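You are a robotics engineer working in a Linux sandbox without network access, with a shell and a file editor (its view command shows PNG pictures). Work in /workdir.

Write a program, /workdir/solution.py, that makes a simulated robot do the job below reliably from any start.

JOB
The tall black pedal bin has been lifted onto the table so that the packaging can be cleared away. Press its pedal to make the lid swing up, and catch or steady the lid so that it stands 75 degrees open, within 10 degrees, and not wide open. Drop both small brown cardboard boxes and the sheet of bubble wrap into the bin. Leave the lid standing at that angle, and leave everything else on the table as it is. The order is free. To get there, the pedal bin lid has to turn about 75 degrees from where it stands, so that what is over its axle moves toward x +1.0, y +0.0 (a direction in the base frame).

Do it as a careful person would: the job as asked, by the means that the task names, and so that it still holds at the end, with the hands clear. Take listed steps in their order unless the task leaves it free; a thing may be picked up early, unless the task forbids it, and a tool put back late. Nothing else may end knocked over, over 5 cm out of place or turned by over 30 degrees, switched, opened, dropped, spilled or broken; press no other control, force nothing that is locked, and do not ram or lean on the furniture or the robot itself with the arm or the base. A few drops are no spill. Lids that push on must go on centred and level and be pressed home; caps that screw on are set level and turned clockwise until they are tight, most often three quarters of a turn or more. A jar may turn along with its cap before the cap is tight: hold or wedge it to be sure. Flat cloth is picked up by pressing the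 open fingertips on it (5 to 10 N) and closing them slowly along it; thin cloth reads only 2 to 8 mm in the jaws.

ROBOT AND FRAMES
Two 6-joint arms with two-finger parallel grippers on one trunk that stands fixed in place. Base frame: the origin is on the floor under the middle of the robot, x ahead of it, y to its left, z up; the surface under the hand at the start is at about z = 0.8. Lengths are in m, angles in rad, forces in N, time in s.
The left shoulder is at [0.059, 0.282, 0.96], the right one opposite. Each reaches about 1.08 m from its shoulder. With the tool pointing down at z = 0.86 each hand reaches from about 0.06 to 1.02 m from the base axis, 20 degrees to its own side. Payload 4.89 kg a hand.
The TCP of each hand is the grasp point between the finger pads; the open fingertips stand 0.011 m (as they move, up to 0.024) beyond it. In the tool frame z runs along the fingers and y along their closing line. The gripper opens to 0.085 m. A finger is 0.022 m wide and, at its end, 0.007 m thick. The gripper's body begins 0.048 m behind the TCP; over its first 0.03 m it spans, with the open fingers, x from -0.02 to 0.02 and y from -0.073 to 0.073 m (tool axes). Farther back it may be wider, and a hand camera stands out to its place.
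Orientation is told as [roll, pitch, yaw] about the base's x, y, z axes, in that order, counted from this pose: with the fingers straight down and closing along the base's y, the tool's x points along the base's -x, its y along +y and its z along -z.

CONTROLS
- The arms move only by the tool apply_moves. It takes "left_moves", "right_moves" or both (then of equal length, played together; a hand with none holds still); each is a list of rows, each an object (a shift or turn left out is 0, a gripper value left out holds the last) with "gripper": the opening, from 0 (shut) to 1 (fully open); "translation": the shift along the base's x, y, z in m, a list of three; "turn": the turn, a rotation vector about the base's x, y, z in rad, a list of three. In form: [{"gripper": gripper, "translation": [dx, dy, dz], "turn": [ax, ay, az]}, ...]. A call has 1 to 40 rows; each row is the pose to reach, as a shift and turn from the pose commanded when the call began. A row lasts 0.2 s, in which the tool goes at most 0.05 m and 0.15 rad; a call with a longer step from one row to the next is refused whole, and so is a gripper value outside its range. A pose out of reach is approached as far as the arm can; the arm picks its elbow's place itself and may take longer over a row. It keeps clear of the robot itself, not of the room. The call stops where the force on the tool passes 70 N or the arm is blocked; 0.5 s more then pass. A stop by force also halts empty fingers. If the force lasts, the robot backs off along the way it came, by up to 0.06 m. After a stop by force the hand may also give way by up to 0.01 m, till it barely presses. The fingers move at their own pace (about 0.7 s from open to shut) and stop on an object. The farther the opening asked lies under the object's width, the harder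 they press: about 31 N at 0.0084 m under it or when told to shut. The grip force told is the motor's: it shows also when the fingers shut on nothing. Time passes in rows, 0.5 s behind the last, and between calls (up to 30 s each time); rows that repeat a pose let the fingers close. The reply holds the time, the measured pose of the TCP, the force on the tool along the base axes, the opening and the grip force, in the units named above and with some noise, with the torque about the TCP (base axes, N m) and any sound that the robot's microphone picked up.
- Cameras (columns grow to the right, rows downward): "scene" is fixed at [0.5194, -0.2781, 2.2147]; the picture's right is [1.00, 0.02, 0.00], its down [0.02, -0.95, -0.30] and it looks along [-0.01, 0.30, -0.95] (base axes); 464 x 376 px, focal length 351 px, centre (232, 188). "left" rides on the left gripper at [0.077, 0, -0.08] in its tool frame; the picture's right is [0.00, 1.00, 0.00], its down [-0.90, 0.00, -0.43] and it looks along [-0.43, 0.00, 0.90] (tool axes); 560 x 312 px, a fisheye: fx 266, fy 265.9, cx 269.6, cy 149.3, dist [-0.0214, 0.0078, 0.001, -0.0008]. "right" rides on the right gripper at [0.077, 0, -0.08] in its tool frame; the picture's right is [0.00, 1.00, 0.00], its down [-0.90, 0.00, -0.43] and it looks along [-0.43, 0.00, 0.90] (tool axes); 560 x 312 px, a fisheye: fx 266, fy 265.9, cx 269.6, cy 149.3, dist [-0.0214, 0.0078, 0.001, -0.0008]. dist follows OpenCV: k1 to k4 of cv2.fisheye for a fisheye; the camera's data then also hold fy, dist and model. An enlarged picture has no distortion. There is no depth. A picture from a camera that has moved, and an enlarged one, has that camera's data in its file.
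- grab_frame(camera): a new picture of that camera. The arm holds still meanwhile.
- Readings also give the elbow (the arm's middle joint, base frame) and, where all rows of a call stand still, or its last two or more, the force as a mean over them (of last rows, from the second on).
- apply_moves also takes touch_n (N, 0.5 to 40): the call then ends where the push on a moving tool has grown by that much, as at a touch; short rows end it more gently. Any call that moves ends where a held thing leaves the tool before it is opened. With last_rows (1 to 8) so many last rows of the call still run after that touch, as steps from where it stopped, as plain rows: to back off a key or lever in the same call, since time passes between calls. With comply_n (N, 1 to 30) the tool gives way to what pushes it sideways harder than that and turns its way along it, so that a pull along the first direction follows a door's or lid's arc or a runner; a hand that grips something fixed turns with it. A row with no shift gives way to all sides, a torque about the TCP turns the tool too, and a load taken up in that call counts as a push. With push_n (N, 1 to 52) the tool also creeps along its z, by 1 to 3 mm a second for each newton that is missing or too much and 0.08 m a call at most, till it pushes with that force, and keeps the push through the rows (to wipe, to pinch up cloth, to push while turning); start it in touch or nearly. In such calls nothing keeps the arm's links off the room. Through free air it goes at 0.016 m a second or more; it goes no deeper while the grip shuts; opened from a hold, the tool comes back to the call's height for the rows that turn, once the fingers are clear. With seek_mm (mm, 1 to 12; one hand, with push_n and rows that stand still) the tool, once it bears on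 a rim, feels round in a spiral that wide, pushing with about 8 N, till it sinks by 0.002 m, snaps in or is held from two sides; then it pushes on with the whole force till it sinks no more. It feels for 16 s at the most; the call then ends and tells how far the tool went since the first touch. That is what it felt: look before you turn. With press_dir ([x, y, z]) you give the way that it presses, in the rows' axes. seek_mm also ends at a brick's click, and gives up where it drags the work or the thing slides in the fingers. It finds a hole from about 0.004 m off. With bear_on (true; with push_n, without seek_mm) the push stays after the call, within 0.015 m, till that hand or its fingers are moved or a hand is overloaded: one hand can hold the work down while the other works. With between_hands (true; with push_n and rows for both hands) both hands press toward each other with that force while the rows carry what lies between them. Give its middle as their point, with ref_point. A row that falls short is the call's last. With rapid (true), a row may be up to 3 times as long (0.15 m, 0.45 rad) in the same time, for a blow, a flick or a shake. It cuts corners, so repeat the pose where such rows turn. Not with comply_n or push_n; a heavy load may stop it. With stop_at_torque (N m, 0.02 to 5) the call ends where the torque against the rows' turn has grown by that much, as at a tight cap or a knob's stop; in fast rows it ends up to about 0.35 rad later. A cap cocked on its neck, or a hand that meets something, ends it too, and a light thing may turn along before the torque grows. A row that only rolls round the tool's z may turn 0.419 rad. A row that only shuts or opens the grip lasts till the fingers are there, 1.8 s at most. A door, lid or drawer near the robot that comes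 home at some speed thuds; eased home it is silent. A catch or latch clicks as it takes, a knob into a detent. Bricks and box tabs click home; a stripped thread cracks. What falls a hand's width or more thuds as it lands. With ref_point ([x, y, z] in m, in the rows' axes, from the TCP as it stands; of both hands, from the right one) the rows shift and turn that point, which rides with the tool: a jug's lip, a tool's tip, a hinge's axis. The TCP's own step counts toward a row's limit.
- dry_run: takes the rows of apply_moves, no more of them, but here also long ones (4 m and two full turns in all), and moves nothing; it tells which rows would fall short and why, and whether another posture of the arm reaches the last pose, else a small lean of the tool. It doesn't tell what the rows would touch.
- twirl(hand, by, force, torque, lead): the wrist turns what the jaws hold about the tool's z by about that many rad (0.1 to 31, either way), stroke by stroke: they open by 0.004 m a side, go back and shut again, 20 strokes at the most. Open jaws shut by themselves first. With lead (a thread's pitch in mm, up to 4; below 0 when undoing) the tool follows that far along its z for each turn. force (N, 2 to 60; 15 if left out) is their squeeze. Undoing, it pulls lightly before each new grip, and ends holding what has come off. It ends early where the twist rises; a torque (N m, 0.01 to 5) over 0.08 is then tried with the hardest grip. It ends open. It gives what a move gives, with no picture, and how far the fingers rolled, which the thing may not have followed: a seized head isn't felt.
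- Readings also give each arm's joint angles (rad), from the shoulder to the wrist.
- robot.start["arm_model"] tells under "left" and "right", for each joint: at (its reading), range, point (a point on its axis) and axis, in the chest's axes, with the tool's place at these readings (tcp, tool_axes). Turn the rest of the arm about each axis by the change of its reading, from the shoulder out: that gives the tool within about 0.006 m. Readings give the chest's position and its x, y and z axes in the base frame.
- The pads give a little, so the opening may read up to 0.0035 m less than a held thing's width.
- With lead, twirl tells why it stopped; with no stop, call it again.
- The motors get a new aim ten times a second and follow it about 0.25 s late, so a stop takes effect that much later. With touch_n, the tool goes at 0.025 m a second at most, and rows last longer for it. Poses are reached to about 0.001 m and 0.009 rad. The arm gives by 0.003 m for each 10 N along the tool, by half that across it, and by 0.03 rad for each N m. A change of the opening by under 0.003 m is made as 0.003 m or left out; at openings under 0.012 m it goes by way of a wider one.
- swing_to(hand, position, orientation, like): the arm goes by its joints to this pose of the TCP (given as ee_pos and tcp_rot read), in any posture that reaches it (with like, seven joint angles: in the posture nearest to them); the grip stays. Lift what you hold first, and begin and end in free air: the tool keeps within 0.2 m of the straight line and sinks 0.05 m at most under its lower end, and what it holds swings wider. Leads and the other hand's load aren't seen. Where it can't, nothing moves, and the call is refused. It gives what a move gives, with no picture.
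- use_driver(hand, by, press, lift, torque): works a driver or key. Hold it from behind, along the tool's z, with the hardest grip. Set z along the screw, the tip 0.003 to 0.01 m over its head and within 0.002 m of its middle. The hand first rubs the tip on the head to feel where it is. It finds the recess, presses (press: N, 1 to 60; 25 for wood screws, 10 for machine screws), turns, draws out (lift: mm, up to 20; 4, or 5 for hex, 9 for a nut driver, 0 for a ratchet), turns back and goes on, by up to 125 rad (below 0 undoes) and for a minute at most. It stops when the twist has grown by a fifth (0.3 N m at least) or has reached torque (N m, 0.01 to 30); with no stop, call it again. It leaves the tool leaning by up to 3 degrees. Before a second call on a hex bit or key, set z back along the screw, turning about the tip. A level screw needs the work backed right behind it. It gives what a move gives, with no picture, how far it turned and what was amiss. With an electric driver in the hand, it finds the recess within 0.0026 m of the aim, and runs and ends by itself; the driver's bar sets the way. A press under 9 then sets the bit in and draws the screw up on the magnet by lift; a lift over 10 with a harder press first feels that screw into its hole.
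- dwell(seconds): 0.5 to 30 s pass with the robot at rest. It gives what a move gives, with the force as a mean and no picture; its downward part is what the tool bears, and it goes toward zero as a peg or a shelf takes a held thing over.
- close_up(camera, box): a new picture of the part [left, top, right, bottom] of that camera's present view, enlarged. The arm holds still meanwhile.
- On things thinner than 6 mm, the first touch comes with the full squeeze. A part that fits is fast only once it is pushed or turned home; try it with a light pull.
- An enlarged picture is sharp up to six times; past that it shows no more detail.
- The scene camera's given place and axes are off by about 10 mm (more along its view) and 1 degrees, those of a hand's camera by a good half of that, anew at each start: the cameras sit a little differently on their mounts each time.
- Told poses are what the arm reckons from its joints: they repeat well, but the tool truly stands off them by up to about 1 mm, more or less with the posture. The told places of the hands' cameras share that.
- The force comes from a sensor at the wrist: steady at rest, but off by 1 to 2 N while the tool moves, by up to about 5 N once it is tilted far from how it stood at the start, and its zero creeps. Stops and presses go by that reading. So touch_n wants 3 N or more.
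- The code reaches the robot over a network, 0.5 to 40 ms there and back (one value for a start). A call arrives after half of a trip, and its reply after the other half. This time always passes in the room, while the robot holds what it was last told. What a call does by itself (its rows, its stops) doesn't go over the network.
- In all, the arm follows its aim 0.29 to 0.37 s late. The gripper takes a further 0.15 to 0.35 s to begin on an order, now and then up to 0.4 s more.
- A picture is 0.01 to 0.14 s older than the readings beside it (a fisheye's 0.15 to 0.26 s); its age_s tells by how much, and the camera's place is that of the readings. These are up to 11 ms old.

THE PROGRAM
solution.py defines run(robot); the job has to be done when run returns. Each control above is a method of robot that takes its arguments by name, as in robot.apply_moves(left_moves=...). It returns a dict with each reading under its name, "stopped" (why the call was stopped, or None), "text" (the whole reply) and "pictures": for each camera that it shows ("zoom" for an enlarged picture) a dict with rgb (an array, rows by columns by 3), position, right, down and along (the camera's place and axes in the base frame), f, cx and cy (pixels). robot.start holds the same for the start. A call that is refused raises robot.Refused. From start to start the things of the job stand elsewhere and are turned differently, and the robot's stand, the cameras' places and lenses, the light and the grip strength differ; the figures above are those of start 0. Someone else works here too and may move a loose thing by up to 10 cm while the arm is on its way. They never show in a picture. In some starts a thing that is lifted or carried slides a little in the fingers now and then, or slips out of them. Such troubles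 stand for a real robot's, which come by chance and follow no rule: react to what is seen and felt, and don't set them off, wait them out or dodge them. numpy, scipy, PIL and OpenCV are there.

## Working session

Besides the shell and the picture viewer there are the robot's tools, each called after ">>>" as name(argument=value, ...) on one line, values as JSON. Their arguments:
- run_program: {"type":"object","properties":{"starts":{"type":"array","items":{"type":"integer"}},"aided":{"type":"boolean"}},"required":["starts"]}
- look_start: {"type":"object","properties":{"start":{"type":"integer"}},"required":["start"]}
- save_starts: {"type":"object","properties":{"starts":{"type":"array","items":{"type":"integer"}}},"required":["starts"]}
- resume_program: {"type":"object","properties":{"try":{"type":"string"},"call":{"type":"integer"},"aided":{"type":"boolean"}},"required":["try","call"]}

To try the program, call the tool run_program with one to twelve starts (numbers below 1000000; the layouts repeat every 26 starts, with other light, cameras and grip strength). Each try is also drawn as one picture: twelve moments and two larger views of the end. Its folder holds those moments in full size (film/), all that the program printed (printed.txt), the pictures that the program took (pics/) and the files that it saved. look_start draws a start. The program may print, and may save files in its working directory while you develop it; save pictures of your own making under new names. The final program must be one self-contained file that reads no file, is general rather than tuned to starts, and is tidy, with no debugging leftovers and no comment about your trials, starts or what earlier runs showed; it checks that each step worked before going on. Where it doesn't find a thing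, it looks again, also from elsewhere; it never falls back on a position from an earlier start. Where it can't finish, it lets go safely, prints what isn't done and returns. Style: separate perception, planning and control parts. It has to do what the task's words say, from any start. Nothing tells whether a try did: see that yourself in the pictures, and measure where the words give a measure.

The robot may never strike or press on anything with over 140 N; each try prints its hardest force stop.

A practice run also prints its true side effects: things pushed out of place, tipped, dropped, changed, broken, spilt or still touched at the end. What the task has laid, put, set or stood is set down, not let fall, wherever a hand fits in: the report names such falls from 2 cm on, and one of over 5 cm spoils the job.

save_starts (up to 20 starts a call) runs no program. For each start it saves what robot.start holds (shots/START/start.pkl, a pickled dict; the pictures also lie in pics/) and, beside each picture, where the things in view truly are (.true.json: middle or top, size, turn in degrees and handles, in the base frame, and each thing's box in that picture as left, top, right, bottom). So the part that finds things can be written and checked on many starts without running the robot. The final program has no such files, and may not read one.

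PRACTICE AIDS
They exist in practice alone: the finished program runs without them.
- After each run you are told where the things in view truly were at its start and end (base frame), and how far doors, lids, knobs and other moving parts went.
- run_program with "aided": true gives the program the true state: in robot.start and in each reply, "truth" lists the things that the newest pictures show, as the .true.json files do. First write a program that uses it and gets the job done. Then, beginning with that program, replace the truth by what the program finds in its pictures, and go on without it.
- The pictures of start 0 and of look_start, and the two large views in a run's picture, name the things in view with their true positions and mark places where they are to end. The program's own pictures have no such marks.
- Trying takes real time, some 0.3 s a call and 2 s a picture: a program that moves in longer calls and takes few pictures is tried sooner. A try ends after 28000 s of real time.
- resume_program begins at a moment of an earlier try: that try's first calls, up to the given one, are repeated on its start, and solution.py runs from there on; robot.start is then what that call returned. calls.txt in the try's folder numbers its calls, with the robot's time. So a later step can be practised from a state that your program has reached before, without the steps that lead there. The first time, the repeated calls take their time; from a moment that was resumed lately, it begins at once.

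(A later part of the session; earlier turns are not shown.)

```bash
cd /workdir && cat src/20_view.py src/21_colour.py
```

```text
# ======================================================================
# Perception: pictures and their cameras
# ======================================================================

class View:
    """A picture with its camera. mount is the camera's error: a shift and a turn in its own axes."""

    def __init__(self, camera, picture, mount=None):
        self.camera = camera
        self.rgb = np.asarray(picture["rgb"], np.float32)
        self.told_position = np.array(picture["position"], float)
        self.told_axes = np.column_stack([picture["right"], picture["down"], picture["along"]])
        self.focal = np.array([picture["f"], picture.get("fy", picture["f"])])
        self.centre = np.array([picture["cx"], picture["cy"]]) - 0.5
        self.dist = np.array(picture["dist"]) if picture.get("model") == "fisheye" else None
        self.size = np.array(self.rgb.shape[1::-1])
        self.usable = np.ones(self.rgb.shape[:2], np.uint8)
        if self.dist is not None:
            columns, rows = np.meshgrid(*map(np.arange, self.size))
            self.usable[np.hypot(columns - self.centre[0], rows - self.centre[1]) > self.focal[0]] = 0
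        self.colour = None                      # log colour, relative to the bare table
        self.bare = self.cluttered = None       # masks
        self.correct(np.zeros(6) if mount is None else mount)

    def correct(self, mount):
        self.position = self.told_position + self.told_axes @ mount[:3]
        self.axes = self.told_axes @ rotation(mount[3:])

    def _bent(self, angle):
        return angle * (1 + sum(k * angle ** (2 * i + 2) for i, k in enumerate(self.dist)))

    def project(self, points):
        """Pixels (column, row) of points; those behind the camera land far outside the picture."""
        local = (np.asarray(points) - self.position) @ self.axes
        depth = np.maximum(local[..., 2:], 1e-3)
        plane = local[..., :2] / depth
        if self.dist is not None:
            slope = np.linalg.norm(plane, axis=-1, keepdims=True) + 1e-9
            plane = plane * self._bent(np.arctan(slope)) / slope
        return np.where(local[..., 2:] > 1e-3, plane * self.focal + self.centre, -1e4)

    def rays(self, pixels):
        plane = (np.asarray(pixels, float) - self.centre) / self.focal
        if self.dist is not None:
            bent = np.linalg.norm(plane, axis=-1, keepdims=True) + 1e-9
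            angle = bent
            for _ in range(4):
                angle = angle + bent - self._bent(angle)
            plane = plane * np.tan(np.minimum(angle, 1.5)) / bent
        return np.concatenate([plane, np.ones_like(plane[..., :1])], axis=-1) @ self.axes.T

    def on_level(self, pixels, z):
        """Where the rays of these pixels meet the level z."""
        rays = self.rays(pixels)
        return self.position + rays * (z - self.position[2]) / np.minimum(rays[..., 2:], -1e-3)

    def sample(self, image, points, smooth=True):
        """What an image of this view shows at these points (0 outside it)."""
        pixels = self.project(points).astype(np.float32)
        flat = pixels.reshape(-1, 2)
        padded = np.pad(flat, ((0, -len(flat) % 256), (0, 0))).reshape(-1, 256, 2)
        values = cv2.remap(image, padded, None, cv2.INTER_LINEAR if smooth else cv2.INTER_NEAREST)
        return values.reshape(-1, *image.shape[2:])[:len(flat)].reshape(pixels.shape[:-1] + image.shape[2:])

    def sees(self, points):
        return self.sample(self.usable, points, smooth=False) > 0

    def blank(self, centres, radii):
        """Mark what these spheres hide as not usable."""
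        for centre, radius in zip(centres, radii):
            toward = centre - self.position
            distance = np.linalg.norm(toward)
            if distance < 1.2 * radius or toward @ self.axes[:, 2] < 0.3 * distance:
                continue
            u = np.cross(toward, self.axes[:, 0])
            v = np.cross(toward, u)
            turn = np.linspace(0, 2 * np.pi, 16, endpoint=False)[:, None]
            ring = np.cos(turn) * u / np.linalg.norm(u) + np.sin(turn) * v / np.linalg.norm(v)
            outline = self.project(centre + ring * radius / np.sqrt(1 - (radius / distance) ** 2))
            if outline.min() > -1e4:
                cv2.fillConvexPoly(self.usable, np.clip(outline, -2e3, 2e3).astype(np.int32), 0)


class Grid:
    """Square cells over a level patch; rows run along x and columns along y."""

    def __init__(self, low, high, cell):
        self.low, self.cell = np.array(low[:2], float), cell
        self.shape = tuple(np.ceil((np.array(high[:2]) - self.low) / cell).astype(int))

    def points(self, z):
        return self.place(np.indices(self.shape).transpose(1, 2, 0), z)

    def place(self, index, z):
        level = self.low + np.asarray(index) * self.cell
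        return np.concatenate([level, np.full_like(level[..., :1], z)], axis=-1)

    def index(self, points):
        index = np.rint((np.asarray(points)[..., :2] - self.low) / self.cell).astype(int)
        index = np.clip(index, 0, np.array(self.shape) - 1)
        return index[..., 0], index[..., 1]
# ======================================================================
# Perception: colours and the cameras' mounts
# ======================================================================

def log_colour(rgb, blur=1.0):
    """Per pixel: red over green, green over blue, and brightness, all as logarithms."""
    level = np.log(cv2.GaussianBlur(rgb, (0, 0), blur) + 4)
    return np.dstack([level[..., 0] - level[..., 1], level[..., 1] - level[..., 2], level[..., 1]])


def table_colour(views):
    """The log colour of the bare table, which is the reddest wide surface before the robot."""
    points = Grid((0.3, -0.45), (0.9, 0.45), 0.008).points(TABLE_Z)
    found = np.vstack([view.sample(log_colour(view.rgb), points)[view.sees(points)] for view in views])
    return np.median(found[found[:, 0] > np.percentile(found[:, 0], 40)], axis=0)


def is_wood(colour):
    """Colours are told relative to the bare table, which takes out light and colour cast."""
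    red, yellow, bright = np.moveaxis(colour, -1, 0)
    return (red > -0.2) & (red < 0.3) & (np.abs(yellow) < 0.5) & (bright > -0.9) & (bright < 0.6)


def is_cardboard(colour):
    red, yellow, bright = np.moveaxis(colour, -1, 0)
    overexposed = bright > 0.9
    return (red > -0.5 - 0.25 * overexposed) & (red < -0.2) & (yellow > -0.28) & (yellow < 0.35) & (bright > -0.15)


def is_grey(colour):
    return (colour[..., 0] < -0.33) & (colour[..., 1] < -0.3)


def grain_map(view, points, cell):
    """The wood's grain as this view shows it on the table plane, and where it shows bare wood."""
    middle = view.on_level(view.size / 2, TABLE_Z)
    pixel = np.linalg.norm(middle - view.position) / view.focal[0]
    sharp = log_colour(view.rgb, max(0.5, 0.45 * cell / pixel))
    grain = view.sample(sharp[..., 2] + sharp[..., 1] * 0.5 + sharp[..., 0] * 0.5, points)
    steep = (view.position[2] - TABLE_Z) / np.linalg.norm(points - view.position, axis=-1) > 0.55
    bare = ndimage.binary_erosion(is_wood(view.sample(view.colour, points)) & view.sees(points) & steep, iterations=2)
    weight = bare.astype(np.float32)

    def mean(width):
        return cv2.GaussianBlur(grain * weight, (0, 0), width) / (cv2.GaussianBlur(weight, (0, 0), width) + 1e-4)

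    return np.clip(mean(0.9) - mean(4.0), -0.08, 0.08) * weight, weight


def peak_of(score):
    """The best place in a score map, to a fraction of a cell; None if it is weak or not the only one."""
    row, column = np.unravel_index(np.argmax(score), score.shape)
    best = score[row, column]
    if best < 0.55 or min(row, column) == 0 or max(row, column) == len(score) - 1:
        return None
    rest = score.copy()
    rest[max(row - 3, 0):row + 4, max(column - 3, 0):column + 4] = -1
    if rest.max() > best - 0.12:
        return None
    sides = np.array([[score[row - 1, column], score[row + 1, column]], [score[row, column - 1], score[row, column + 1]]])
    return np.array([row, column]) + 0.5 * (sides[:, 0] - sides[:, 1]) / (sides.sum(1) - 2 * best - 1e-9)


def grain_matches(views, search):
    """For pairs of views: the pixels in each that show the same bit of grain, up to search apart."""
    grid, half = Grid(TABLE_LOW, TABLE_HIGH, 0.003), 12
    reach = half + int(search / grid.cell)
    points = grid.points(TABLE_Z)
    maps = [grain_map(view, points, grid.cell) for view in views]
    rows, columns = np.meshgrid(*(np.arange(reach, n - reach, 20) for n in grid.shape))
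    places = np.column_stack([rows.ravel(), columns.ravel()])
    bare = [cv2.blur(weight, (2 * half + 1,) * 2)[tuple(places.T)] > 0.85 for _, weight in maps]
    matches = []
    for a, b in itertools.combinations(range(len(views)), 2):
        if np.linalg.norm(views[a].position - views[b].position) < 0.02:
            continue
        pairs = []
        for row, column in places[bare[a] & bare[b]]:
            patch = maps[a][0][row - half:row + half + 1, column - half:column + half + 1]
            area = maps[b][0][row - reach:row + reach + 1, column - reach:column + reach + 1]
            peak = peak_of(cv2.matchTemplate(area, patch, cv2.TM_CCOEFF_NORMED))
            if peak is not None:
                pairs.append([(row, column), (row, column) + peak - (reach - half)])
        if pairs:
            found = grid.place(np.array(pairs), TABLE_Z)
            matches.append((views[a], views[a].project(found[:, 0]), views[b], views[b].project(found[:, 1])))
    return matches


def calibrate(views):
    """The mount errors of the cameras that make the table's grain agree between all views."""
    cameras = ("scene",) + HANDS
    spread = np.array([[0.01, 0.01, 0.02] + [0.017] * 3] + [[0.006] * 3 + [0.01] * 3] * 2)
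    mounts = np.zeros((3, 6))

    def apply(values):
        for view in views:
            view.correct(values.reshape(3, 6)[cameras.index(view.camera)])

    def misfit(values):
        apply(values)
        apart = [(a.on_level(in_a, TABLE_Z) - b.on_level(in_b, TABLE_Z))[:, :2].ravel() for a, in_a, b, in_b in matches]
        return np.concatenate([np.concatenate(apart) / 0.001, values / spread.ravel()])

    for search, tolerance in ((0.07, 4.0), (0.018, 0.7)):
        apply(mounts)
        matches = grain_matches(views, search)
        if matches:
            mounts = optimize.least_squares(misfit, mounts.ravel(), loss="soft_l1" if tolerance > 1 else "cauchy",
                                            f_scale=tolerance, x_scale=spread.ravel(), max_nfev=25).x.reshape(3, 6)
    apply(mounts)
    return dict(zip(cameras, mounts))
```

```bash
cd /workdir && cat src/22_find.py
```

```text
# ======================================================================
# Perception: finding the things
# ======================================================================

BOX_QUALITY = 0.62
TUMBLED_BOX_QUALITY = 0.45        # enough where nothing stood before that could be taken for a box
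LID_QUALITY = 0.36


def hull_of(view, points):
    return cv2.convexHull(view.project(points).astype(np.float32))[:, 0]


def silhouette(view, points):
    """A mask of what the convex thing with these corners covers in the view."""
    mask = np.zeros(view.usable.shape, np.uint8)
    hull = hull_of(view, points)
    if hull.min() > -1e4:
        cv2.fillConvexPoly(mask, np.rint(np.clip(hull, -2e3, 2e3)).astype(np.int32), 1)
    return mask > 0


def across_outline(view, image, points, gap, count=96):
    """Values of an image just inside and just outside a convex thing's outline, and where both are seen."""
    hull = hull_of(view, points)
    step = np.roll(hull, -1, axis=0) - hull
    length = np.linalg.norm(step, axis=1) + 1e-6
    ends = np.cumsum(length)
    along = (np.arange(count) + 0.5) / count * ends[-1]
    edge = np.searchsorted(ends, along)
    direction = step[edge] / length[edge, None]
    spots = hull[edge] + direction * (along - ends[edge] + length[edge])[:, None]
    pixels = gap * view.focal[0] / np.linalg.norm(np.mean(points, axis=0) - view.position)
    outward = direction[:, ::-1] * [1, -1] * max(pixels, 1.2)
    both = np.stack([spots - outward, spots + outward]).astype(np.float32)
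    inside, outside = cv2.remap(image, both, None, cv2.INTER_LINEAR)
    return inside, outside, cv2.remap(view.usable, both, None, cv2.INTER_NEAREST).all(0)


def refine(score, start, steps, precision=0.05):
    """Climb a score from start; steps set the scale of each parameter."""
    result = optimize.minimize(lambda u: -score(start + u * steps), np.zeros(len(steps)), method="Nelder-Mead",
                               options={"initial_simplex": np.vstack([np.zeros(len(steps)), np.eye(len(steps))]),
                                        "xatol": precision, "fatol": 1e-3, "maxfev": 150})
    return start + result.x * steps, -result.fun


def agreed_map(views, test, points):
    """The share of the views seeing a point in which it passes a colour test (0 where none does)."""
    seen = np.array([view.sees(points) for view in views])
    passed = np.array([test(view.sample(view.colour, points)) for view in views])
    return ((passed & seen).sum(0) / np.maximum(seen.sum(0), 1)).astype(np.float32)


def edge_strength(inside, outside):
    return np.tanh(np.linalg.norm((inside - outside) * [1.0, 1.0, 0.6], axis=-1) / 0.35)


def hidden_by_bin(camera, points, pedal_bin, margin=0.0):
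    """Whether the bin's body stands between a camera's place and these points."""
    ray = camera - points
    ray = ray[..., :2] * np.clip((HINGE_Z - points[..., 2:]) / np.maximum(ray[..., 2:], 1e-3), 1e-3, 1)
    offset = (pedal_bin.middle() - points)[..., :2]
    share = np.clip((offset * ray).sum(-1) / ((ray ** 2).sum(-1) + 1e-12), 0, 1)
    return np.linalg.norm(offset - share[..., None] * ray, axis=-1) < BIN_RADIUS + margin


def open_edges(near, far, half_width, gap):
    """Places just inside and just outside the three free sides of a plate that sticks out from the bin."""
    ahead, across = np.linspace(near + 0.006, far - 0.006, 6), np.linspace(-half_width + 0.008, half_width - 0.008, 12)
    spots = np.array([(a, side * half_width) for side in (-1, 1) for a in ahead] + [(far, a) for a in across])
    outward = np.array([(0, side) for side in (-1, 1) for _ in ahead] + [(1, 0)] * len(across))
    return spots - gap * outward, spots + gap * outward


def plate_score(view, pedal_bin, plate, z, gap):
    """How well a grey plate's edges show in the view, and the share of them that the view can see."""
    inner, outer = (pedal_bin.at(places, z) for places in open_edges(*plate, gap))
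    seen = view.sees(inner) & view.sees(outer)
    if z < RIM_Z:
        seen &= ~hidden_by_bin(view.position, inner, pedal_bin) & ~hidden_by_bin(view.position, outer, pedal_bin)
    inside, outside = view.sample(view.colour, inner), view.sample(view.colour, outer)
    greyness = np.clip((-0.15 - inside[:, 0]) / 0.2, 0, 1)
    return np.mean(edge_strength(inside, outside) * greyness * seen), seen.mean()


def pedal_score(view, pedal_bin, gap):
    return plate_score(view, pedal_bin, (PEDAL_NEAR, PEDAL_FAR, PEDAL_HALF_WIDTH), PEDAL_Z, gap)


def tab_score(view, pedal_bin, gap):
    return plate_score(view, pedal_bin, (0.122, TAB_REACH, TAB_HALF_WIDTH), HINGE_Z + 0.002, gap)


def spot_score(share, cell, radius, ring):
    """Per cell of a map: its mean within a radius, less its mean in a ring further out."""
    half = int(ring[1] / cell) + 1
    distance = np.linalg.norm(np.indices((2 * half + 1,) * 2) - half, axis=0) * cell
    inner, outer = distance < radius, (distance > ring[0]) & (distance < ring[1])
    return cv2.filter2D(share, -1, (inner / inner.sum() - outer / outer.sum()).astype(np.float32))


def locate_lid(views):
    """Roughly where the shut lid is: a grey disc at the rim's height in all views. None if there is none."""
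    grid = Grid(TABLE_LOW, TABLE_HIGH, 0.005)
    points = grid.points(HINGE_Z)
    grey = agreed_map([view for view in views if view.position[2] > HINGE_Z + 0.1], is_grey, points) ** 2
    score = spot_score(grey, grid.cell, BIN_RADIUS - 0.01, (BIN_RADIUS + 0.005, BIN_RADIUS + 0.035))
    best = np.unravel_index(np.argmax(score), score.shape)
    return points[best] if score[best] > 0.35 else None


def rim_score(views, place, shape, gap):
    """How well the outline of a round shape (the open rim or the shut lid) shows with its middle at this place."""
    found = [across_outline(view, view.colour, shape + at_height(place, 0), gap) for view in views]
    return sum(np.mean(edge_strength(inside, outside) * is_grey(inside) * seen) for inside, outside, seen in found)


def fit_rim(views, place, shape):
    for gap in (0.012, 0.005, 0.002):
        place, _ = refine(lambda p: rim_score(views, p, shape, gap), place, np.full(2, gap))
    return place


def fit_bin(views, guess):
    """The bin's place from the lid's outline, and its turn from the tab and the pedal. None if unsure."""
    above = [view for view in views if view.camera == "scene" and view.sees(guess)]
    if not above:
        return None
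    place = fit_rim(above, guess[:2], SHUT_LID)

    def parts(yaw, gap):
        pedal_bin = Bin(*place, yaw)
        tabs = np.sum([tab_score(view, pedal_bin, gap) for view in above], axis=0)
        pedals = np.sum([pedal_score(view, pedal_bin, gap) for view in views], axis=0)
        return tabs[0] / max(tabs[1], 0.5) + pedals[0] / max(pedals[1], 1.0)

    yaws = np.radians(np.arange(0, 360, 3))
    yaws = yaws[np.argmax([parts(yaw, 0.005) for yaw in yaws])] + np.radians(np.arange(-5, 5.1, 0.5))
    scores = ndimage.gaussian_filter1d([parts(yaw, 0.003) for yaw in yaws], 1.5)
    return Bin(*place, yaws[np.argmax(scores)]) if scores.max() > 0.5 else None


def shifted_bin(view, pedal_bin):
    """The bin at its new place if its rim or lid shows clearly better somewhere else; otherwise None."""
    here, shapes = pedal_bin.middle()[:2], (OPEN_RIM, SHUT_LID)
    places = Grid(here - 0.12, here + 0.121, 0.01).points(0).reshape(-1, 3)[:, :2]
    rough = max(places, key=lambda place: rim_score([view], place, OPEN_RIM, 0.007))
    fits = [(fit_rim([view], rough, shape), shape) for shape in shapes]
    score, place = max((rim_score([view], place, shape, 0.003), tuple(place)) for place, shape in fits)
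    gain = score - max(rim_score([view], here, shape, 0.006) for shape in shapes)
    return Bin(*place, pedal_bin.yaw) if gain > 0.1 and np.linalg.norm(place - here) > 0.02 else None


def change_map(view, earlier):
    """Per pixel, from 0 to 1, how much a fixed camera's view differs from its earlier ones."""
    points = view.on_level(np.indices(view.size).T, TABLE_Z)
    before = view.colour.copy()
    for old in earlier:
        within = old.sample(np.ones(old.usable.shape, np.float32), points) > 0.999
        before[within] = old.sample(old.colour, points)[within]
    return edge_strength(view.colour - np.median(view.colour - before, axis=(0, 1)), before)


def fit_lid(view, shut_views, pedal_bin):
    """The lid's angle from its outline beyond the bin's mouth: 0 if it is down, None if too much is hidden.

    What the open lid covers is greyer than what lies around it, and has changed since the lid was shut."""
    view.usable[silhouette(view, pedal_bin.at(circle(BIN_RADIUS + 0.006), HINGE_Z))] = 0
    image = np.dstack([view.colour, change_map(view, shut_views)]).astype(np.float32)

    def match(angle, gap):
        inside, outside, seen = across_outline(view, image, pedal_bin.lid_points(angle), gap, 160)
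        greyer = np.clip(0.4 + (outside[:, 0] - inside[:, 0]) / 0.3, 0, 1)
        fit = edge_strength(inside[:, :3], outside[:, :3]) * greyer + inside[:, 3] - outside[:, 3]
        return np.sum(fit * seen) / max(seen.sum(), 40) / 2, seen.mean()

    angles = np.radians(np.arange(30, 96, 1.0))
    scores, shares = np.transpose([match(angle, 0.004) for angle in angles])
    if scores.max() < LID_QUALITY:
        return 0.0 if shares[angles > LID_STANDS].min() > 0.4 else None
    angles = angles[np.argmax(scores)] + np.radians(np.arange(-2, 2.01, 0.1))
    return angles[np.argmax(ndimage.gaussian_filter1d([match(angle, 0.002)[0] for angle in angles], 2))]


def speckle(view, points):
    """The fine contrast that the view shows over a grid of 2 mm cells."""
    level = view.sample(log_colour(view.rgb, 0.5)[..., 2], points)
    return np.abs(cv2.GaussianBlur(level, (0, 0), 0.7) - cv2.GaussianBlur(level, (0, 0), 2.5))


def is_plain(view, box):
    """Whether most of a box's top is as even as cardboard is."""
    face = Grid((-0.026, -0.026), (0.027, 0.027), 0.002).points(0)[..., :2]
    return np.median(speckle(view, box.at(face, TABLE_Z + BOX_SIDE))) < 0.045


def box_scores(view, tan, poses, gap):
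    """How well the level edges of boxes at these poses (x, y, yaw) follow a map of the cardboard's colour.

    A side face may look like the top or like the table, so the top's edges and the outermost edges both count."""
    outward = heading(poses[:, 2, None, None] + np.arange(4)[:, None] * np.pi / 2)
    edges = BOX_SIDE / 2 * (outward + np.cross(UP, outward) * np.linspace(-0.85, 0.85, 7)[:, None])
    top = edges + (poses * [1, 1, 0] + (TABLE_Z + BOX_SIDE) * UP)[:, None, None]
    side_shows = ((view.position - top) * outward).sum(-1, keepdims=True) > 0
    spots = np.stack([top, top - side_shows * BOX_SIDE * UP])
    both = np.stack([spots - gap * outward, spots + gap * outward])
    inside, outside = view.sample(np.where(view.usable, tan, np.nan).astype(np.float32), both)
    return np.nansum(inside - outside, axis=(0, 2, 3))


def fit_box(view, guess):
    """The box near guess that best fits this view, on ever finer grids, and how well (about 1 for a true box)."""
    red, yellow, bright = np.moveaxis(view.colour, -1, 0)
    lit, shaded = np.clip((bright - red) / 1.2, 0, 1), np.clip(-red / 0.25, 0, 1) * np.clip(1 + bright / 0.5, 0, 1)
    tan = np.maximum(lit, 0.65 * shaded) * np.clip((yellow + 0.4) / 0.15, 0, 1)
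    pose = np.array([guess.x, guess.y, 0.0])
    for count, step, gaps in ((5, 0.005, (0.005,)), (3, 0.0016, (0.002, 0.004)), (2, 0.0006, (0.0012, 0.003))):
        poses = pose + (np.indices([2 * count + 1] * 3).reshape(3, -1).T - count) * step * [1, 1, 1 / 0.035]
        pose = poses[np.argmax(sum(box_scores(view, tan, poses, gap) for gap in gaps))]
    box = Box(*pose)
    found = [across_outline(view, tan, points, 0.004, 64) for points in (box.corners()[4:], box.corners())]
    return box, sum(np.sum((inside - outside) * seen) / max(seen.sum(), 50) for inside, outside, seen in found) / 1.6


def find_boxes(views, low, high, first_clutter):
    """The boxes that these views show within a patch of the table, the clearest first."""
    grid = Grid(low, high, 0.003)
    points = grid.points(TABLE_Z + BOX_SIDE)
    found = []
    for view in views:
        cardboard = cv2.GaussianBlur(agreed_map([view], is_cardboard, points), (0, 0), 2)
        score = spot_score(cardboard, grid.cell, 0.033, (0.04, 0.06))
        peaks = (score == ndimage.maximum_filter(score, 15)) & (score > 0.33)
        for middle in points[peaks][np.argsort(-score[peaks])[:8]]:
            if view.position[2] - middle[2] > 0.6 * np.linalg.norm(view.position - middle):
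                found.append((*fit_box(view, Box(*middle[:2], 0)), view))
    boxes = []
    for box, quality, view in sorted(found, key=lambda sighting: -sighting[1]):
        was_bare = first_clutter and first_clutter.distance(box.middle(TABLE_Z + 0.02)[None])[0] > 0.01
        enough = TUMBLED_BOX_QUALITY if was_bare else BOX_QUALITY
        if quality > enough and is_plain(view, box) and all(box.distance_to(other) > 0.05 for other in boxes):
            boxes.append(box)
    return boxes


def looks_like_wrap(view, points):
    """Where, over a grid of 2 mm cells, the view shows a pale glitter that lets the table's red through."""
    glitter = cv2.medianBlur(np.clip(speckle(view, points) * 1000, 0, 255).astype(np.uint8), 11) / 1000
    red, yellow, bright = np.moveaxis(cv2.blur(view.sample(view.colour, points), (5, 5)), -1, 0)
    pale = (red > -0.53) & (red < -0.28) & (yellow > -0.66) & (yellow < -0.33) & (bright > 0.1) & (bright < 1.3)
    return pale & (glitter > 0.02) & view.sees(points)


def find_wrap(views, low, high):
    """The sheet as these views show it within a patch of the table, or None."""
    grid = Grid(low, high, 0.002)
    points = grid.points(WRAP_Z)
    passed, seen = sum(looks_like_wrap(view, points) for view in views), sum(view.sees(points) for view in views)
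    mask = cv2.morphologyEx((passed > 0.4 * seen).astype(np.uint8), cv2.MORPH_CLOSE, np.ones((3, 3), np.uint8))
    mask = cv2.morphologyEx(mask, cv2.MORPH_OPEN, cv2.getStructuringElement(cv2.MORPH_ELLIPSE, (13, 13)))
    count, labels, stats, _ = cv2.connectedComponentsWithStats(mask)
    areas = stats[1:, cv2.CC_STAT_AREA] * grid.cell ** 2
    areas[areas > 1.6 * WRAP_AREA] = 0
    if count < 2 or areas.max() < 0.3 * WRAP_AREA:
        return None
    cells = np.argwhere(labels == 1 + np.argmax(areas)).astype(np.float32)
    outline = grid.place(cv2.boxPoints(cv2.minAreaRect(cells)), WRAP_Z)
    width, length = sorted([outline[1] - outline[0], outline[2] - outline[1]], key=np.linalg.norm)
    if np.linalg.norm(width) < 0.05:
        return None
    return Wrap(*outline.mean(0)[:2], np.arctan2(length[1], length[0]), outline)
```

```bash
cd /workdir && cat src/24_clutter.py src/30_kin.py src/32_space.py
```

```text
# ======================================================================
# Perception: the table and what else stands on it
# ======================================================================

def mark_bare(view, flat, loose):
    """Note where the view shows bare table and where clutter. Flat things count as bare, loose ones as neither.

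    Shiny things mirror the wood, so narrow patches of its colour don't count as bare."""
    distance = np.linalg.norm(view.on_level(view.size / 2, TABLE_Z) - view.position)
    width = 2 * int(np.clip(0.012 * view.focal[0] / distance, 1, 12)) + 1
    kernel = cv2.getStructuringElement(cv2.MORPH_ELLIPSE, (width, width))
    bare = cv2.morphologyEx(is_wood(view.colour).astype(np.uint8), cv2.MORPH_OPEN, kernel) > 0
    telling = view.usable > 0
    for corners in flat:
        bare |= ndimage.binary_dilation(silhouette(view, corners), iterations=2)
    for corners in loose:
        telling &= ~ndimage.binary_dilation(silhouette(view, corners), iterations=2)
    view.bare, view.cluttered = (bare & telling).astype(np.uint8), (~bare & telling).astype(np.uint8)


def table_extent(views):
    """The low and the high corner of the table top."""
    grid = Grid(TABLE_LOW, TABLE_HIGH, 0.01)
    labels, _ = ndimage.label(ndimage.binary_opening(agreed_map(views, is_wood, grid.points(TABLE_Z)) > 0.5))
    cells = np.argwhere(labels == 1 + np.argmax(np.bincount(labels.ravel(), minlength=2)[1:]))
    if len(cells) < 1000:
        return np.array(TABLE_LOW), np.array(TABLE_HIGH)
    return grid.place(np.percentile(cells, [0.5, 99.5], axis=0), TABLE_Z)[:, :2]


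class Clutter:
    """An upper estimate of all that is not part of the job: whatever no two views see bare table through."""

    LEVELS = np.r_[np.arange(0.01, 0.12, 0.015), np.arange(0.12, 0.55, 0.03)]
    SCATTER = 0.08                              # how far a falling thing tumbles

    def __init__(self, earlier, views, near_edge, pedal_bin, boxes):
        self.grid = Grid((0.0, -1.0), (1.3, 1.0), 0.01)
        points = np.stack([self.grid.points(TABLE_Z + level) for level in self.LEVELS])
        overview = [view for view in views if view.camera == "scene"]
        self.sightings = sum(view.sample(view.bare, points, smooth=False).astype(int) for view in overview + views)
        self.sightings += earlier.sightings if earlier else 0
        free = self.sightings >= 2
        height = np.where(free.any(0), self.LEVELS[np.argmax(free, axis=0)], self.LEVELS[-1]) - self.LEVELS[0]
        for view in overview:                   # the newest pictures count even against older ones
            standing = view.sample(view.cluttered, points[[1, 4]], smooth=False).all(0)
            height[standing] = np.maximum(height[standing], 0.06)

        def within(thing, radius):
            return np.linalg.norm(points[0] - thing.middle(), axis=-1) < radius

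        off_table = points[0, ..., 0] < near_edge + 0.03
        height[off_table | within(pedal_bin, BIN_RADIUS + 0.025)] = 0
        for box in boxes:
            height[within(box, 0.75 * BOX_SIDE)] = 0
        self.height = ndimage.maximum_filter(ndimage.median_filter(height, 3), 3)
        inside = self.height[..., None] > (np.arange(70) + 0.5) * self.grid.cell
        inside[-1] = True
        field = ndimage.distance_transform_edt(~inside) - ndimage.distance_transform_edt(inside)
        self.field = (field - 0.5 * np.sign(field)) * self.grid.cell
        pedal = within(Placed(*pedal_bin.at([PEDAL_SPOT, 0], 0)[:2], 0), PEDAL_HALF_WIDTH)
        awkward = np.maximum(off_table | pedal | (self.height > 0.02), 0.2 * within(pedal_bin, BIN_RADIUS + 0.05))
        self.hazards = ndimage.gaussian_filter(awkward, self.SCATTER / self.grid.cell)

    def distance(self, points):
        index = (points - np.r_[self.grid.low, TABLE_Z + self.grid.cell / 2]) / self.grid.cell
        return ndimage.map_coordinates(self.field, np.moveaxis(index, -1, 0), order=1, mode="nearest")

    def hazard(self, points):
        """The chance that what falls from these points lands on something, by the bin's foot or off the table."""
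        return self.hazards[self.grid.index(points)]
# ======================================================================
# Planning: the arms' kinematics and shape
# ======================================================================

JOINTS = [0, 1, 3, 4, 5, 6]       # the readings hold one more entry, which never moves

# Spheres (x, y, z, radius) in the tool frame.
HAND_BODY = [(0, 0, -0.275, 0.043), (0, 0, -0.24, 0.043), (0, 0, -0.205, 0.042), (0, 0, -0.17, 0.042),
             (0, 0, -0.145, 0.040), (0, 0, -0.12, 0.040), (0.082, 0, -0.10, 0.022), (0.055, 0, -0.115, 0.013),
             (-0.042, 0, -0.105, 0.023), (0, 0.02, -0.08, 0.027), (0, -0.02, -0.08, 0.027)]
FINGER_OPEN = [(0, 0.058, -0.08, 0.021), (0, 0.058, -0.05, 0.021), (0, 0.05, -0.022, 0.013), (0, 0.048, 0.0, 0.011)]
FINGER_SHUT = [(0, 0.043, -0.068, 0.022), (0, 0.025, -0.04, 0.020), (0, 0.006, -0.012, 0.013), (0, 0.002, 0.013, 0.011)]


def hand_shape(opening, load=()):
    """Spheres of a hand whose jaws are this far open (0 to 1), with the spheres of what it holds."""
    finger = opening * np.array(FINGER_OPEN) + (1 - opening) * np.array(FINGER_SHUT)
    return np.vstack([HAND_BODY, finger, finger * [1, -1, 1, 1], *load])


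def fingertip(axes, direction):
    """From the TCP to the spot of the shut fingers' end that leads when they move in a direction."""
    lead = np.tanh(8 * (direction @ axes)) * [0.011, 0.007, 0] + [0, 0, 0.024]
    return (axes @ lead[..., None])[..., 0]


class Arm:
    """A six-joint arm in the posture with the elbow up. The left one is the right one's mirror image."""

    SHOULDER_SPHERES, LONG_LINK_SPHERES, LINK_SPHERES = 3, 19, 25       # counted from the shoulder out

    def __init__(self, name, start):
        model = start["arm_model"][name]
        point = np.array(model["point"])[JOINTS]
        axis = np.array(model["axis"])[JOINTS]
        self.name = name
        self.mirror = np.array([1.0, -1.0 if name == "left" else 1.0, 1.0])
        self.base = (point[0] + start["chest position"]) * self.mirror
        self.upper_arm = np.linalg.norm(np.cross(point[2] - point[1], axis[1]))
        self.forearm = np.linalg.norm(np.cross(point[3] - point[2], axis[1]))
        self.offset = abs((point[4] - point[0]) @ axis[1])
        self.wrist = abs((point[5] - point[3]) @ axis[4])
        self.tool = abs((np.array(model["tcp"]) - point[4]) @ axis[5])
        self.low, self.high = (np.array(model["range"])[JOINTS] + [0.08, -0.08]).T
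        self.low[2] = 0.25                        # keep off the stretched elbow ...
        self.low[4], self.high[4] = 0.4, 2.7      # ... and the stretched wrist

    def _chain(self, q):
        """Joint centres, sideways direction and tool axes for postures q (n by 6), before mirroring."""
        sin, cos = np.sin(q)[..., None], np.cos(q)[..., None]
        ahead = cos[:, 0] * [1, 0, 0] + sin[:, 0] * [0, 1, 0]
        side = cos[:, 0] * [0, 1, 0] - sin[:, 0] * [1, 0, 0]

        def leaning(angle):
            return np.sin(angle)[:, None] * ahead + np.cos(angle)[:, None] * UP

        pitch = q[:, 1] + q[:, 2] - q[:, 3]
        out, up = leaning(pitch + np.pi / 2), leaning(pitch)
        elbow = self.base + self.upper_arm * leaning(q[:, 1])
        wrist = elbow + self.forearm * leaning(q[:, 1] + q[:, 2])
        z = cos[:, 4] * side - sin[:, 4] * up
        across = sin[:, 4] * side + cos[:, 4] * up
        x = sin[:, 5] * across - cos[:, 5] * out
        y = cos[:, 5] * across + sin[:, 5] * out
        tcp = wrist + self.offset * side + self.wrist * out + self.tool * z
        return elbow, wrist, side, out, tcp, np.stack([x, y, z], axis=-1)

    def _mirrored(self, axes):
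        return axes * self.mirror[:, None] * self.mirror

    def forward(self, q):
        """Tool positions and axes for the postures q."""
        *_, tcp, axes = self._chain(np.atleast_2d(q))
        return tcp * self.mirror, self._mirrored(axes)

    def inverse(self, position, axes):
        """Postures (n by 6) for these tool poses, and which of them the arm can take."""
        axes = self._mirrored(np.reshape(axes, (-1, 3, 3)))
        x, z = axes[..., 0], axes[..., 2]
        centre = np.atleast_2d(position) * self.mirror - self.tool * z - self.base
        x, z = np.broadcast_to(x, centre.shape), np.broadcast_to(z, centre.shape)
        distance = np.maximum(np.hypot(centre[:, 0], centre[:, 1]), self.offset)
        pan = np.arctan2(centre[:, 1], centre[:, 0]) - np.arcsin(self.offset / distance)
        ahead = np.stack([np.cos(pan), np.sin(pan), 0 * pan], axis=1)
        side = np.cross(UP, ahead)
        bend = np.arccos(np.clip((z * side).sum(1), -1, 1))
        pitch = np.arctan2(-(z * ahead).sum(1), -z[:, 2])
        out = np.cos(pitch)[:, None] * ahead - np.sin(pitch)[:, None] * UP
        wrist = centre - self.wrist * out
        reach, height = (wrist * ahead).sum(1), wrist[:, 2]
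        a, b = self.upper_arm, self.forearm
        elbow = np.arccos(np.clip((reach ** 2 + height ** 2 - a * a - b * b) / (2 * a * b), -1, 1))
        lift = np.arctan2(reach, height) - np.arctan2(b * np.sin(elbow), a + b * np.cos(elbow))
        middle = (self.low[3] + self.high[3]) / 2
        flex = wrapped(lift + elbow - pitch - middle) + middle
        roll = np.arctan2((x * np.cross(z, -out)).sum(1), -(x * out).sum(1))
        q = np.stack([pan, lift, elbow, flex, bend, roll], axis=1)
        return q, self.allows(q) & (distance > self.offset + 0.05)

    def allows(self, q):
        return ((q >= self.low) & (q <= self.high)).all(-1)

    def spheres(self, q, hand):
        """Centres (n by m by 3) and radii of the spheres that cover the arm and then the hand."""
        elbow, wrist, side, out, tcp, axes = self._chain(np.atleast_2d(q))
        base = np.broadcast_to(self.base, elbow.shape)
        shifted = self.offset * side
        links = [(base, base, 1, 0.075),
                 (base + shifted, elbow + shifted, 7, 0.062),
                 (elbow + 0.04 * side, elbow + 0.16 * side, 3, 0.068),
                 (elbow, wrist, 8, 0.048),
                 (wrist - 0.02 * side, wrist + shifted, 4, 0.046),
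                 (wrist + shifted - 0.02 * out, wrist + shifted + 0.05 * out, 2, 0.046)]
        centres = [(a + (b - a) * t) * self.mirror for a, b, n, _ in links for t in np.linspace(0, 1, n)]
        radii = [radius for *_, n, radius in links for _ in range(n)]
        on_hand = (tcp * self.mirror)[:, None] + hand[:, :3] @ self._mirrored(axes).transpose(0, 2, 1)
        return np.concatenate([np.stack(centres, axis=1), on_hand], axis=1), np.r_[radii, hand[:, 3]]
# ======================================================================
# Planning: free space and routes
# ======================================================================

CRUISE_Z = TABLE_Z + 0.10         # on the way nothing sinks below this, which is above cups and boxes


def outside_by(beyond):
    """Signed distance to a solid, from how far points lie beyond each pair of its faces."""
    return np.linalg.norm(np.maximum(beyond, 0), axis=-1) + np.minimum(beyond.max(-1), 0)


def block(centre, axes, half):
    return lambda points: outside_by(np.abs((points - centre) @ axes) - half)


def tube(centre, axes, inner, outer, half_height):
    def distance(points):
        local = (points - centre) @ axes
        radius = np.hypot(local[..., 0], local[..., 1])
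        return outside_by(np.stack([np.maximum(radius - outer, inner - radius), np.abs(local[..., 2]) - half_height], -1))
    return distance


def drum(centre, axes, radius, half_height):
    return tube(centre, axes, -1.0, radius, half_height)


def balls(centres, radii):
    def distance(points):
        squared = (points ** 2).sum(-1, keepdims=True) - 2 * points @ centres.T + (centres ** 2).sum(-1)
        return (np.sqrt(np.maximum(squared, 0)) - radii).min(-1)
    return distance


def floor_at(z):
    return lambda points: points[..., 2] - z


MAST = drum(np.array([0.02, 0.0, 1.3]), np.eye(3), 0.06, 1.0)
UNSEEN_BIN = block(np.array([0.85, 0.0, TABLE_Z]), np.eye(3), [0.45, 0.9, 0.39])      # wherever it may stand


def bin_solids(pedal_bin):
    """The bin as a tube whose upper end a hand may dip into."""
    half = (RIM_Z - TABLE_Z) / 2
    return [tube(pedal_bin.middle(TABLE_Z + half), np.eye(3), BIN_INNER_RADIUS, BIN_RADIUS + 0.002, half),
            drum(pedal_bin.middle(TABLE_Z + half - 0.16), np.eye(3), BIN_RADIUS, half)]


def lid_solids(pedal_bin, angle):
    _, axes = pedal_bin.lid_frame(angle)
    return [drum(pedal_bin.on_lid(angle, [BIN_RADIUS, 0, 0.011]), axes, BIN_RADIUS, 0.012),
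            drum(pedal_bin.on_lid(angle, [BIN_RADIUS, 0, 0.028]), axes, 0.09, 0.008),
            block(pedal_bin.on_lid(angle, [BIN_RADIUS + TAB_REACH - 0.02, 0, 0.002]), axes, [0.02, TAB_HALF_WIDTH, 0.003])]


def pedal_solid(pedal_bin):
    half = np.array([(PEDAL_FAR - PEDAL_NEAR) / 2, PEDAL_HALF_WIDTH, (PEDAL_Z - TABLE_Z) / 2])
    return block(pedal_bin.at([PEDAL_NEAR + half[0], 0], TABLE_Z + half[2]), rotation(pedal_bin.yaw * UP), half)


def box_solid(box):
    return block(box.middle(TABLE_Z + BOX_SIDE / 2), rotation(box.yaw * UP), BOX_SIDE / 2)


class Space:
    """The room that one arm has. Solids must not be touched; clutter, being known less well, is only shunned.

    A laden hand also keeps low and over bare table."""

    def __init__(self, arm, shape, solids, clutter, laden=False):
        self.arm, self.shape, self.solids, self.clutter, self.laden = arm, shape, solids, clutter, laden
        counts = [arm.LINK_SPHERES - arm.SHOULDER_SPHERES, len(HAND_BODY), len(shape) - len(HAND_BODY)]
        self.margin = np.repeat([0.015, 0.01, 0.003], counts)
        self.comfort = np.repeat([0.08, 0.05, 0.03], counts)

    def measure(self, q):
        """Per posture: by how much each sphere keeps its margin, and how crowded the arm is."""
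        centres, radii = self.arm.spheres(q, self.shape)
        moving, long_links = np.s_[self.arm.SHOULDER_SPHERES:], np.s_[:self.arm.LONG_LINK_SPHERES]
        points = centres[:, moving]
        distance = np.min([solid(points) for solid in self.solids], axis=0)
        hand = np.s_[3 - len(self.shape):]
        own = np.linalg.norm(points[:, hand, None] - centres[:, None, long_links], axis=-1) - radii[long_links]
        distance[:, hand] = np.minimum(distance[:, hand], own.min(-1) - 0.01)
        gap = distance - radii[moving]
        crowding = np.clip(1 - gap / self.comfort, 0, 2) ** 2
        if self.clutter:
            loose = self.clutter.distance(points) - radii[moving]
            crowding += np.clip(1 - loose / (0.75 * self.comfort), 0, 2) ** 2
        if self.laden:
            load = points[:, -1]
            crowding[:, -1] += 18 * self.clutter.hazard(load) + 14 * (load[:, 2] - CRUISE_Z - 0.1) ** 2
        return gap - self.margin, crowding.sum(1)

    def is_doubtful(self, q):
        """Whether the hand may meet clutter in any of these postures."""
        centres, radii = self.arm.spheres(q, self.shape)
        hand = np.s_[-len(self.shape):]
        return bool(self.clutter) and (self.clutter.distance(centres[:, hand]) < radii[hand]).any()


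def curves(start, controls, goal, count):
    """Postures along Bezier curves (n by count by 6) with three inner control postures each."""
    t = np.linspace(0, 1, count)[:, None]
    weights = np.array([1, 4, 6, 4, 1]) * t ** np.arange(5) * (1 - t) ** np.arange(4, -1, -1)
    return weights[:, :1] * start + weights[:, 1:4] @ controls + weights[:, 4:] * goal


def find_route(space, start, goal, random):
    """A smooth, free and roomy joint path, by resampling around the best curves so far. None if there is none."""
    ends, end_crowding = space.measure(np.array([start, goal]))
    slack = np.minimum(ends.min(0) - 0.002, 0)
    low, high = np.minimum(space.arm.low, start - 0.01), np.maximum(space.arm.high, start + 0.01)
    weight = np.array([1.0, 1.0, 0.8, 0.5, 0.5, 0.25])

    def rate(controls, count):
        q = curves(start, controls, goal, count)
        spare, crowding = space.measure(q.reshape(-1, 6))
        intrusion = np.maximum(slack - spare, 0).sum(1).reshape(-1, count)
        intrusion += 0.1 * (np.maximum(low - q, 0) + np.maximum(q - high, 0)).sum(-1)
        steps = np.linalg.norm(np.diff(q, axis=1) * weight, axis=-1)
        crowding = crowding.reshape(-1, count)
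        cost = (steps * (1 + crowding[:, 1:] + crowding[:, :-1])).sum(1) + 300 * intrusion.mean(1) + 10 * intrusion.any(1)
        return cost, ~intrusion.any(1), crowding.max(1)

    straight = start + (goal - start) * np.array([[0.25], [0.5], [0.75]])
    _, free, crowding = rate(straight[None], 100)
    if free[0] and not space.laden and crowding[0] < end_crowding.max() + 0.1:
        return curves(start, straight, goal, 200)
    for width in (0.4, 0.8, 1.2):
        elite, spread = straight[None], width
        for _ in range(14 if space.laden else 7):
            noise = 0.7 * random.normal(size=(70, 1, 6)) + 0.7 * random.normal(size=(70, 3, 6))
            controls = np.vstack([elite, elite[random.integers(len(elite), size=70)] + spread * noise])
            elite = controls[np.argsort(rate(controls, 26)[0])[:5]]
            spread *= 0.82 if space.laden else 0.65
        cost, free, _ = rate(elite, 150)
        if free.any():
            return curves(start, elite[np.argmin(cost + 1e6 * ~free)], goal, 200)
    return None
```

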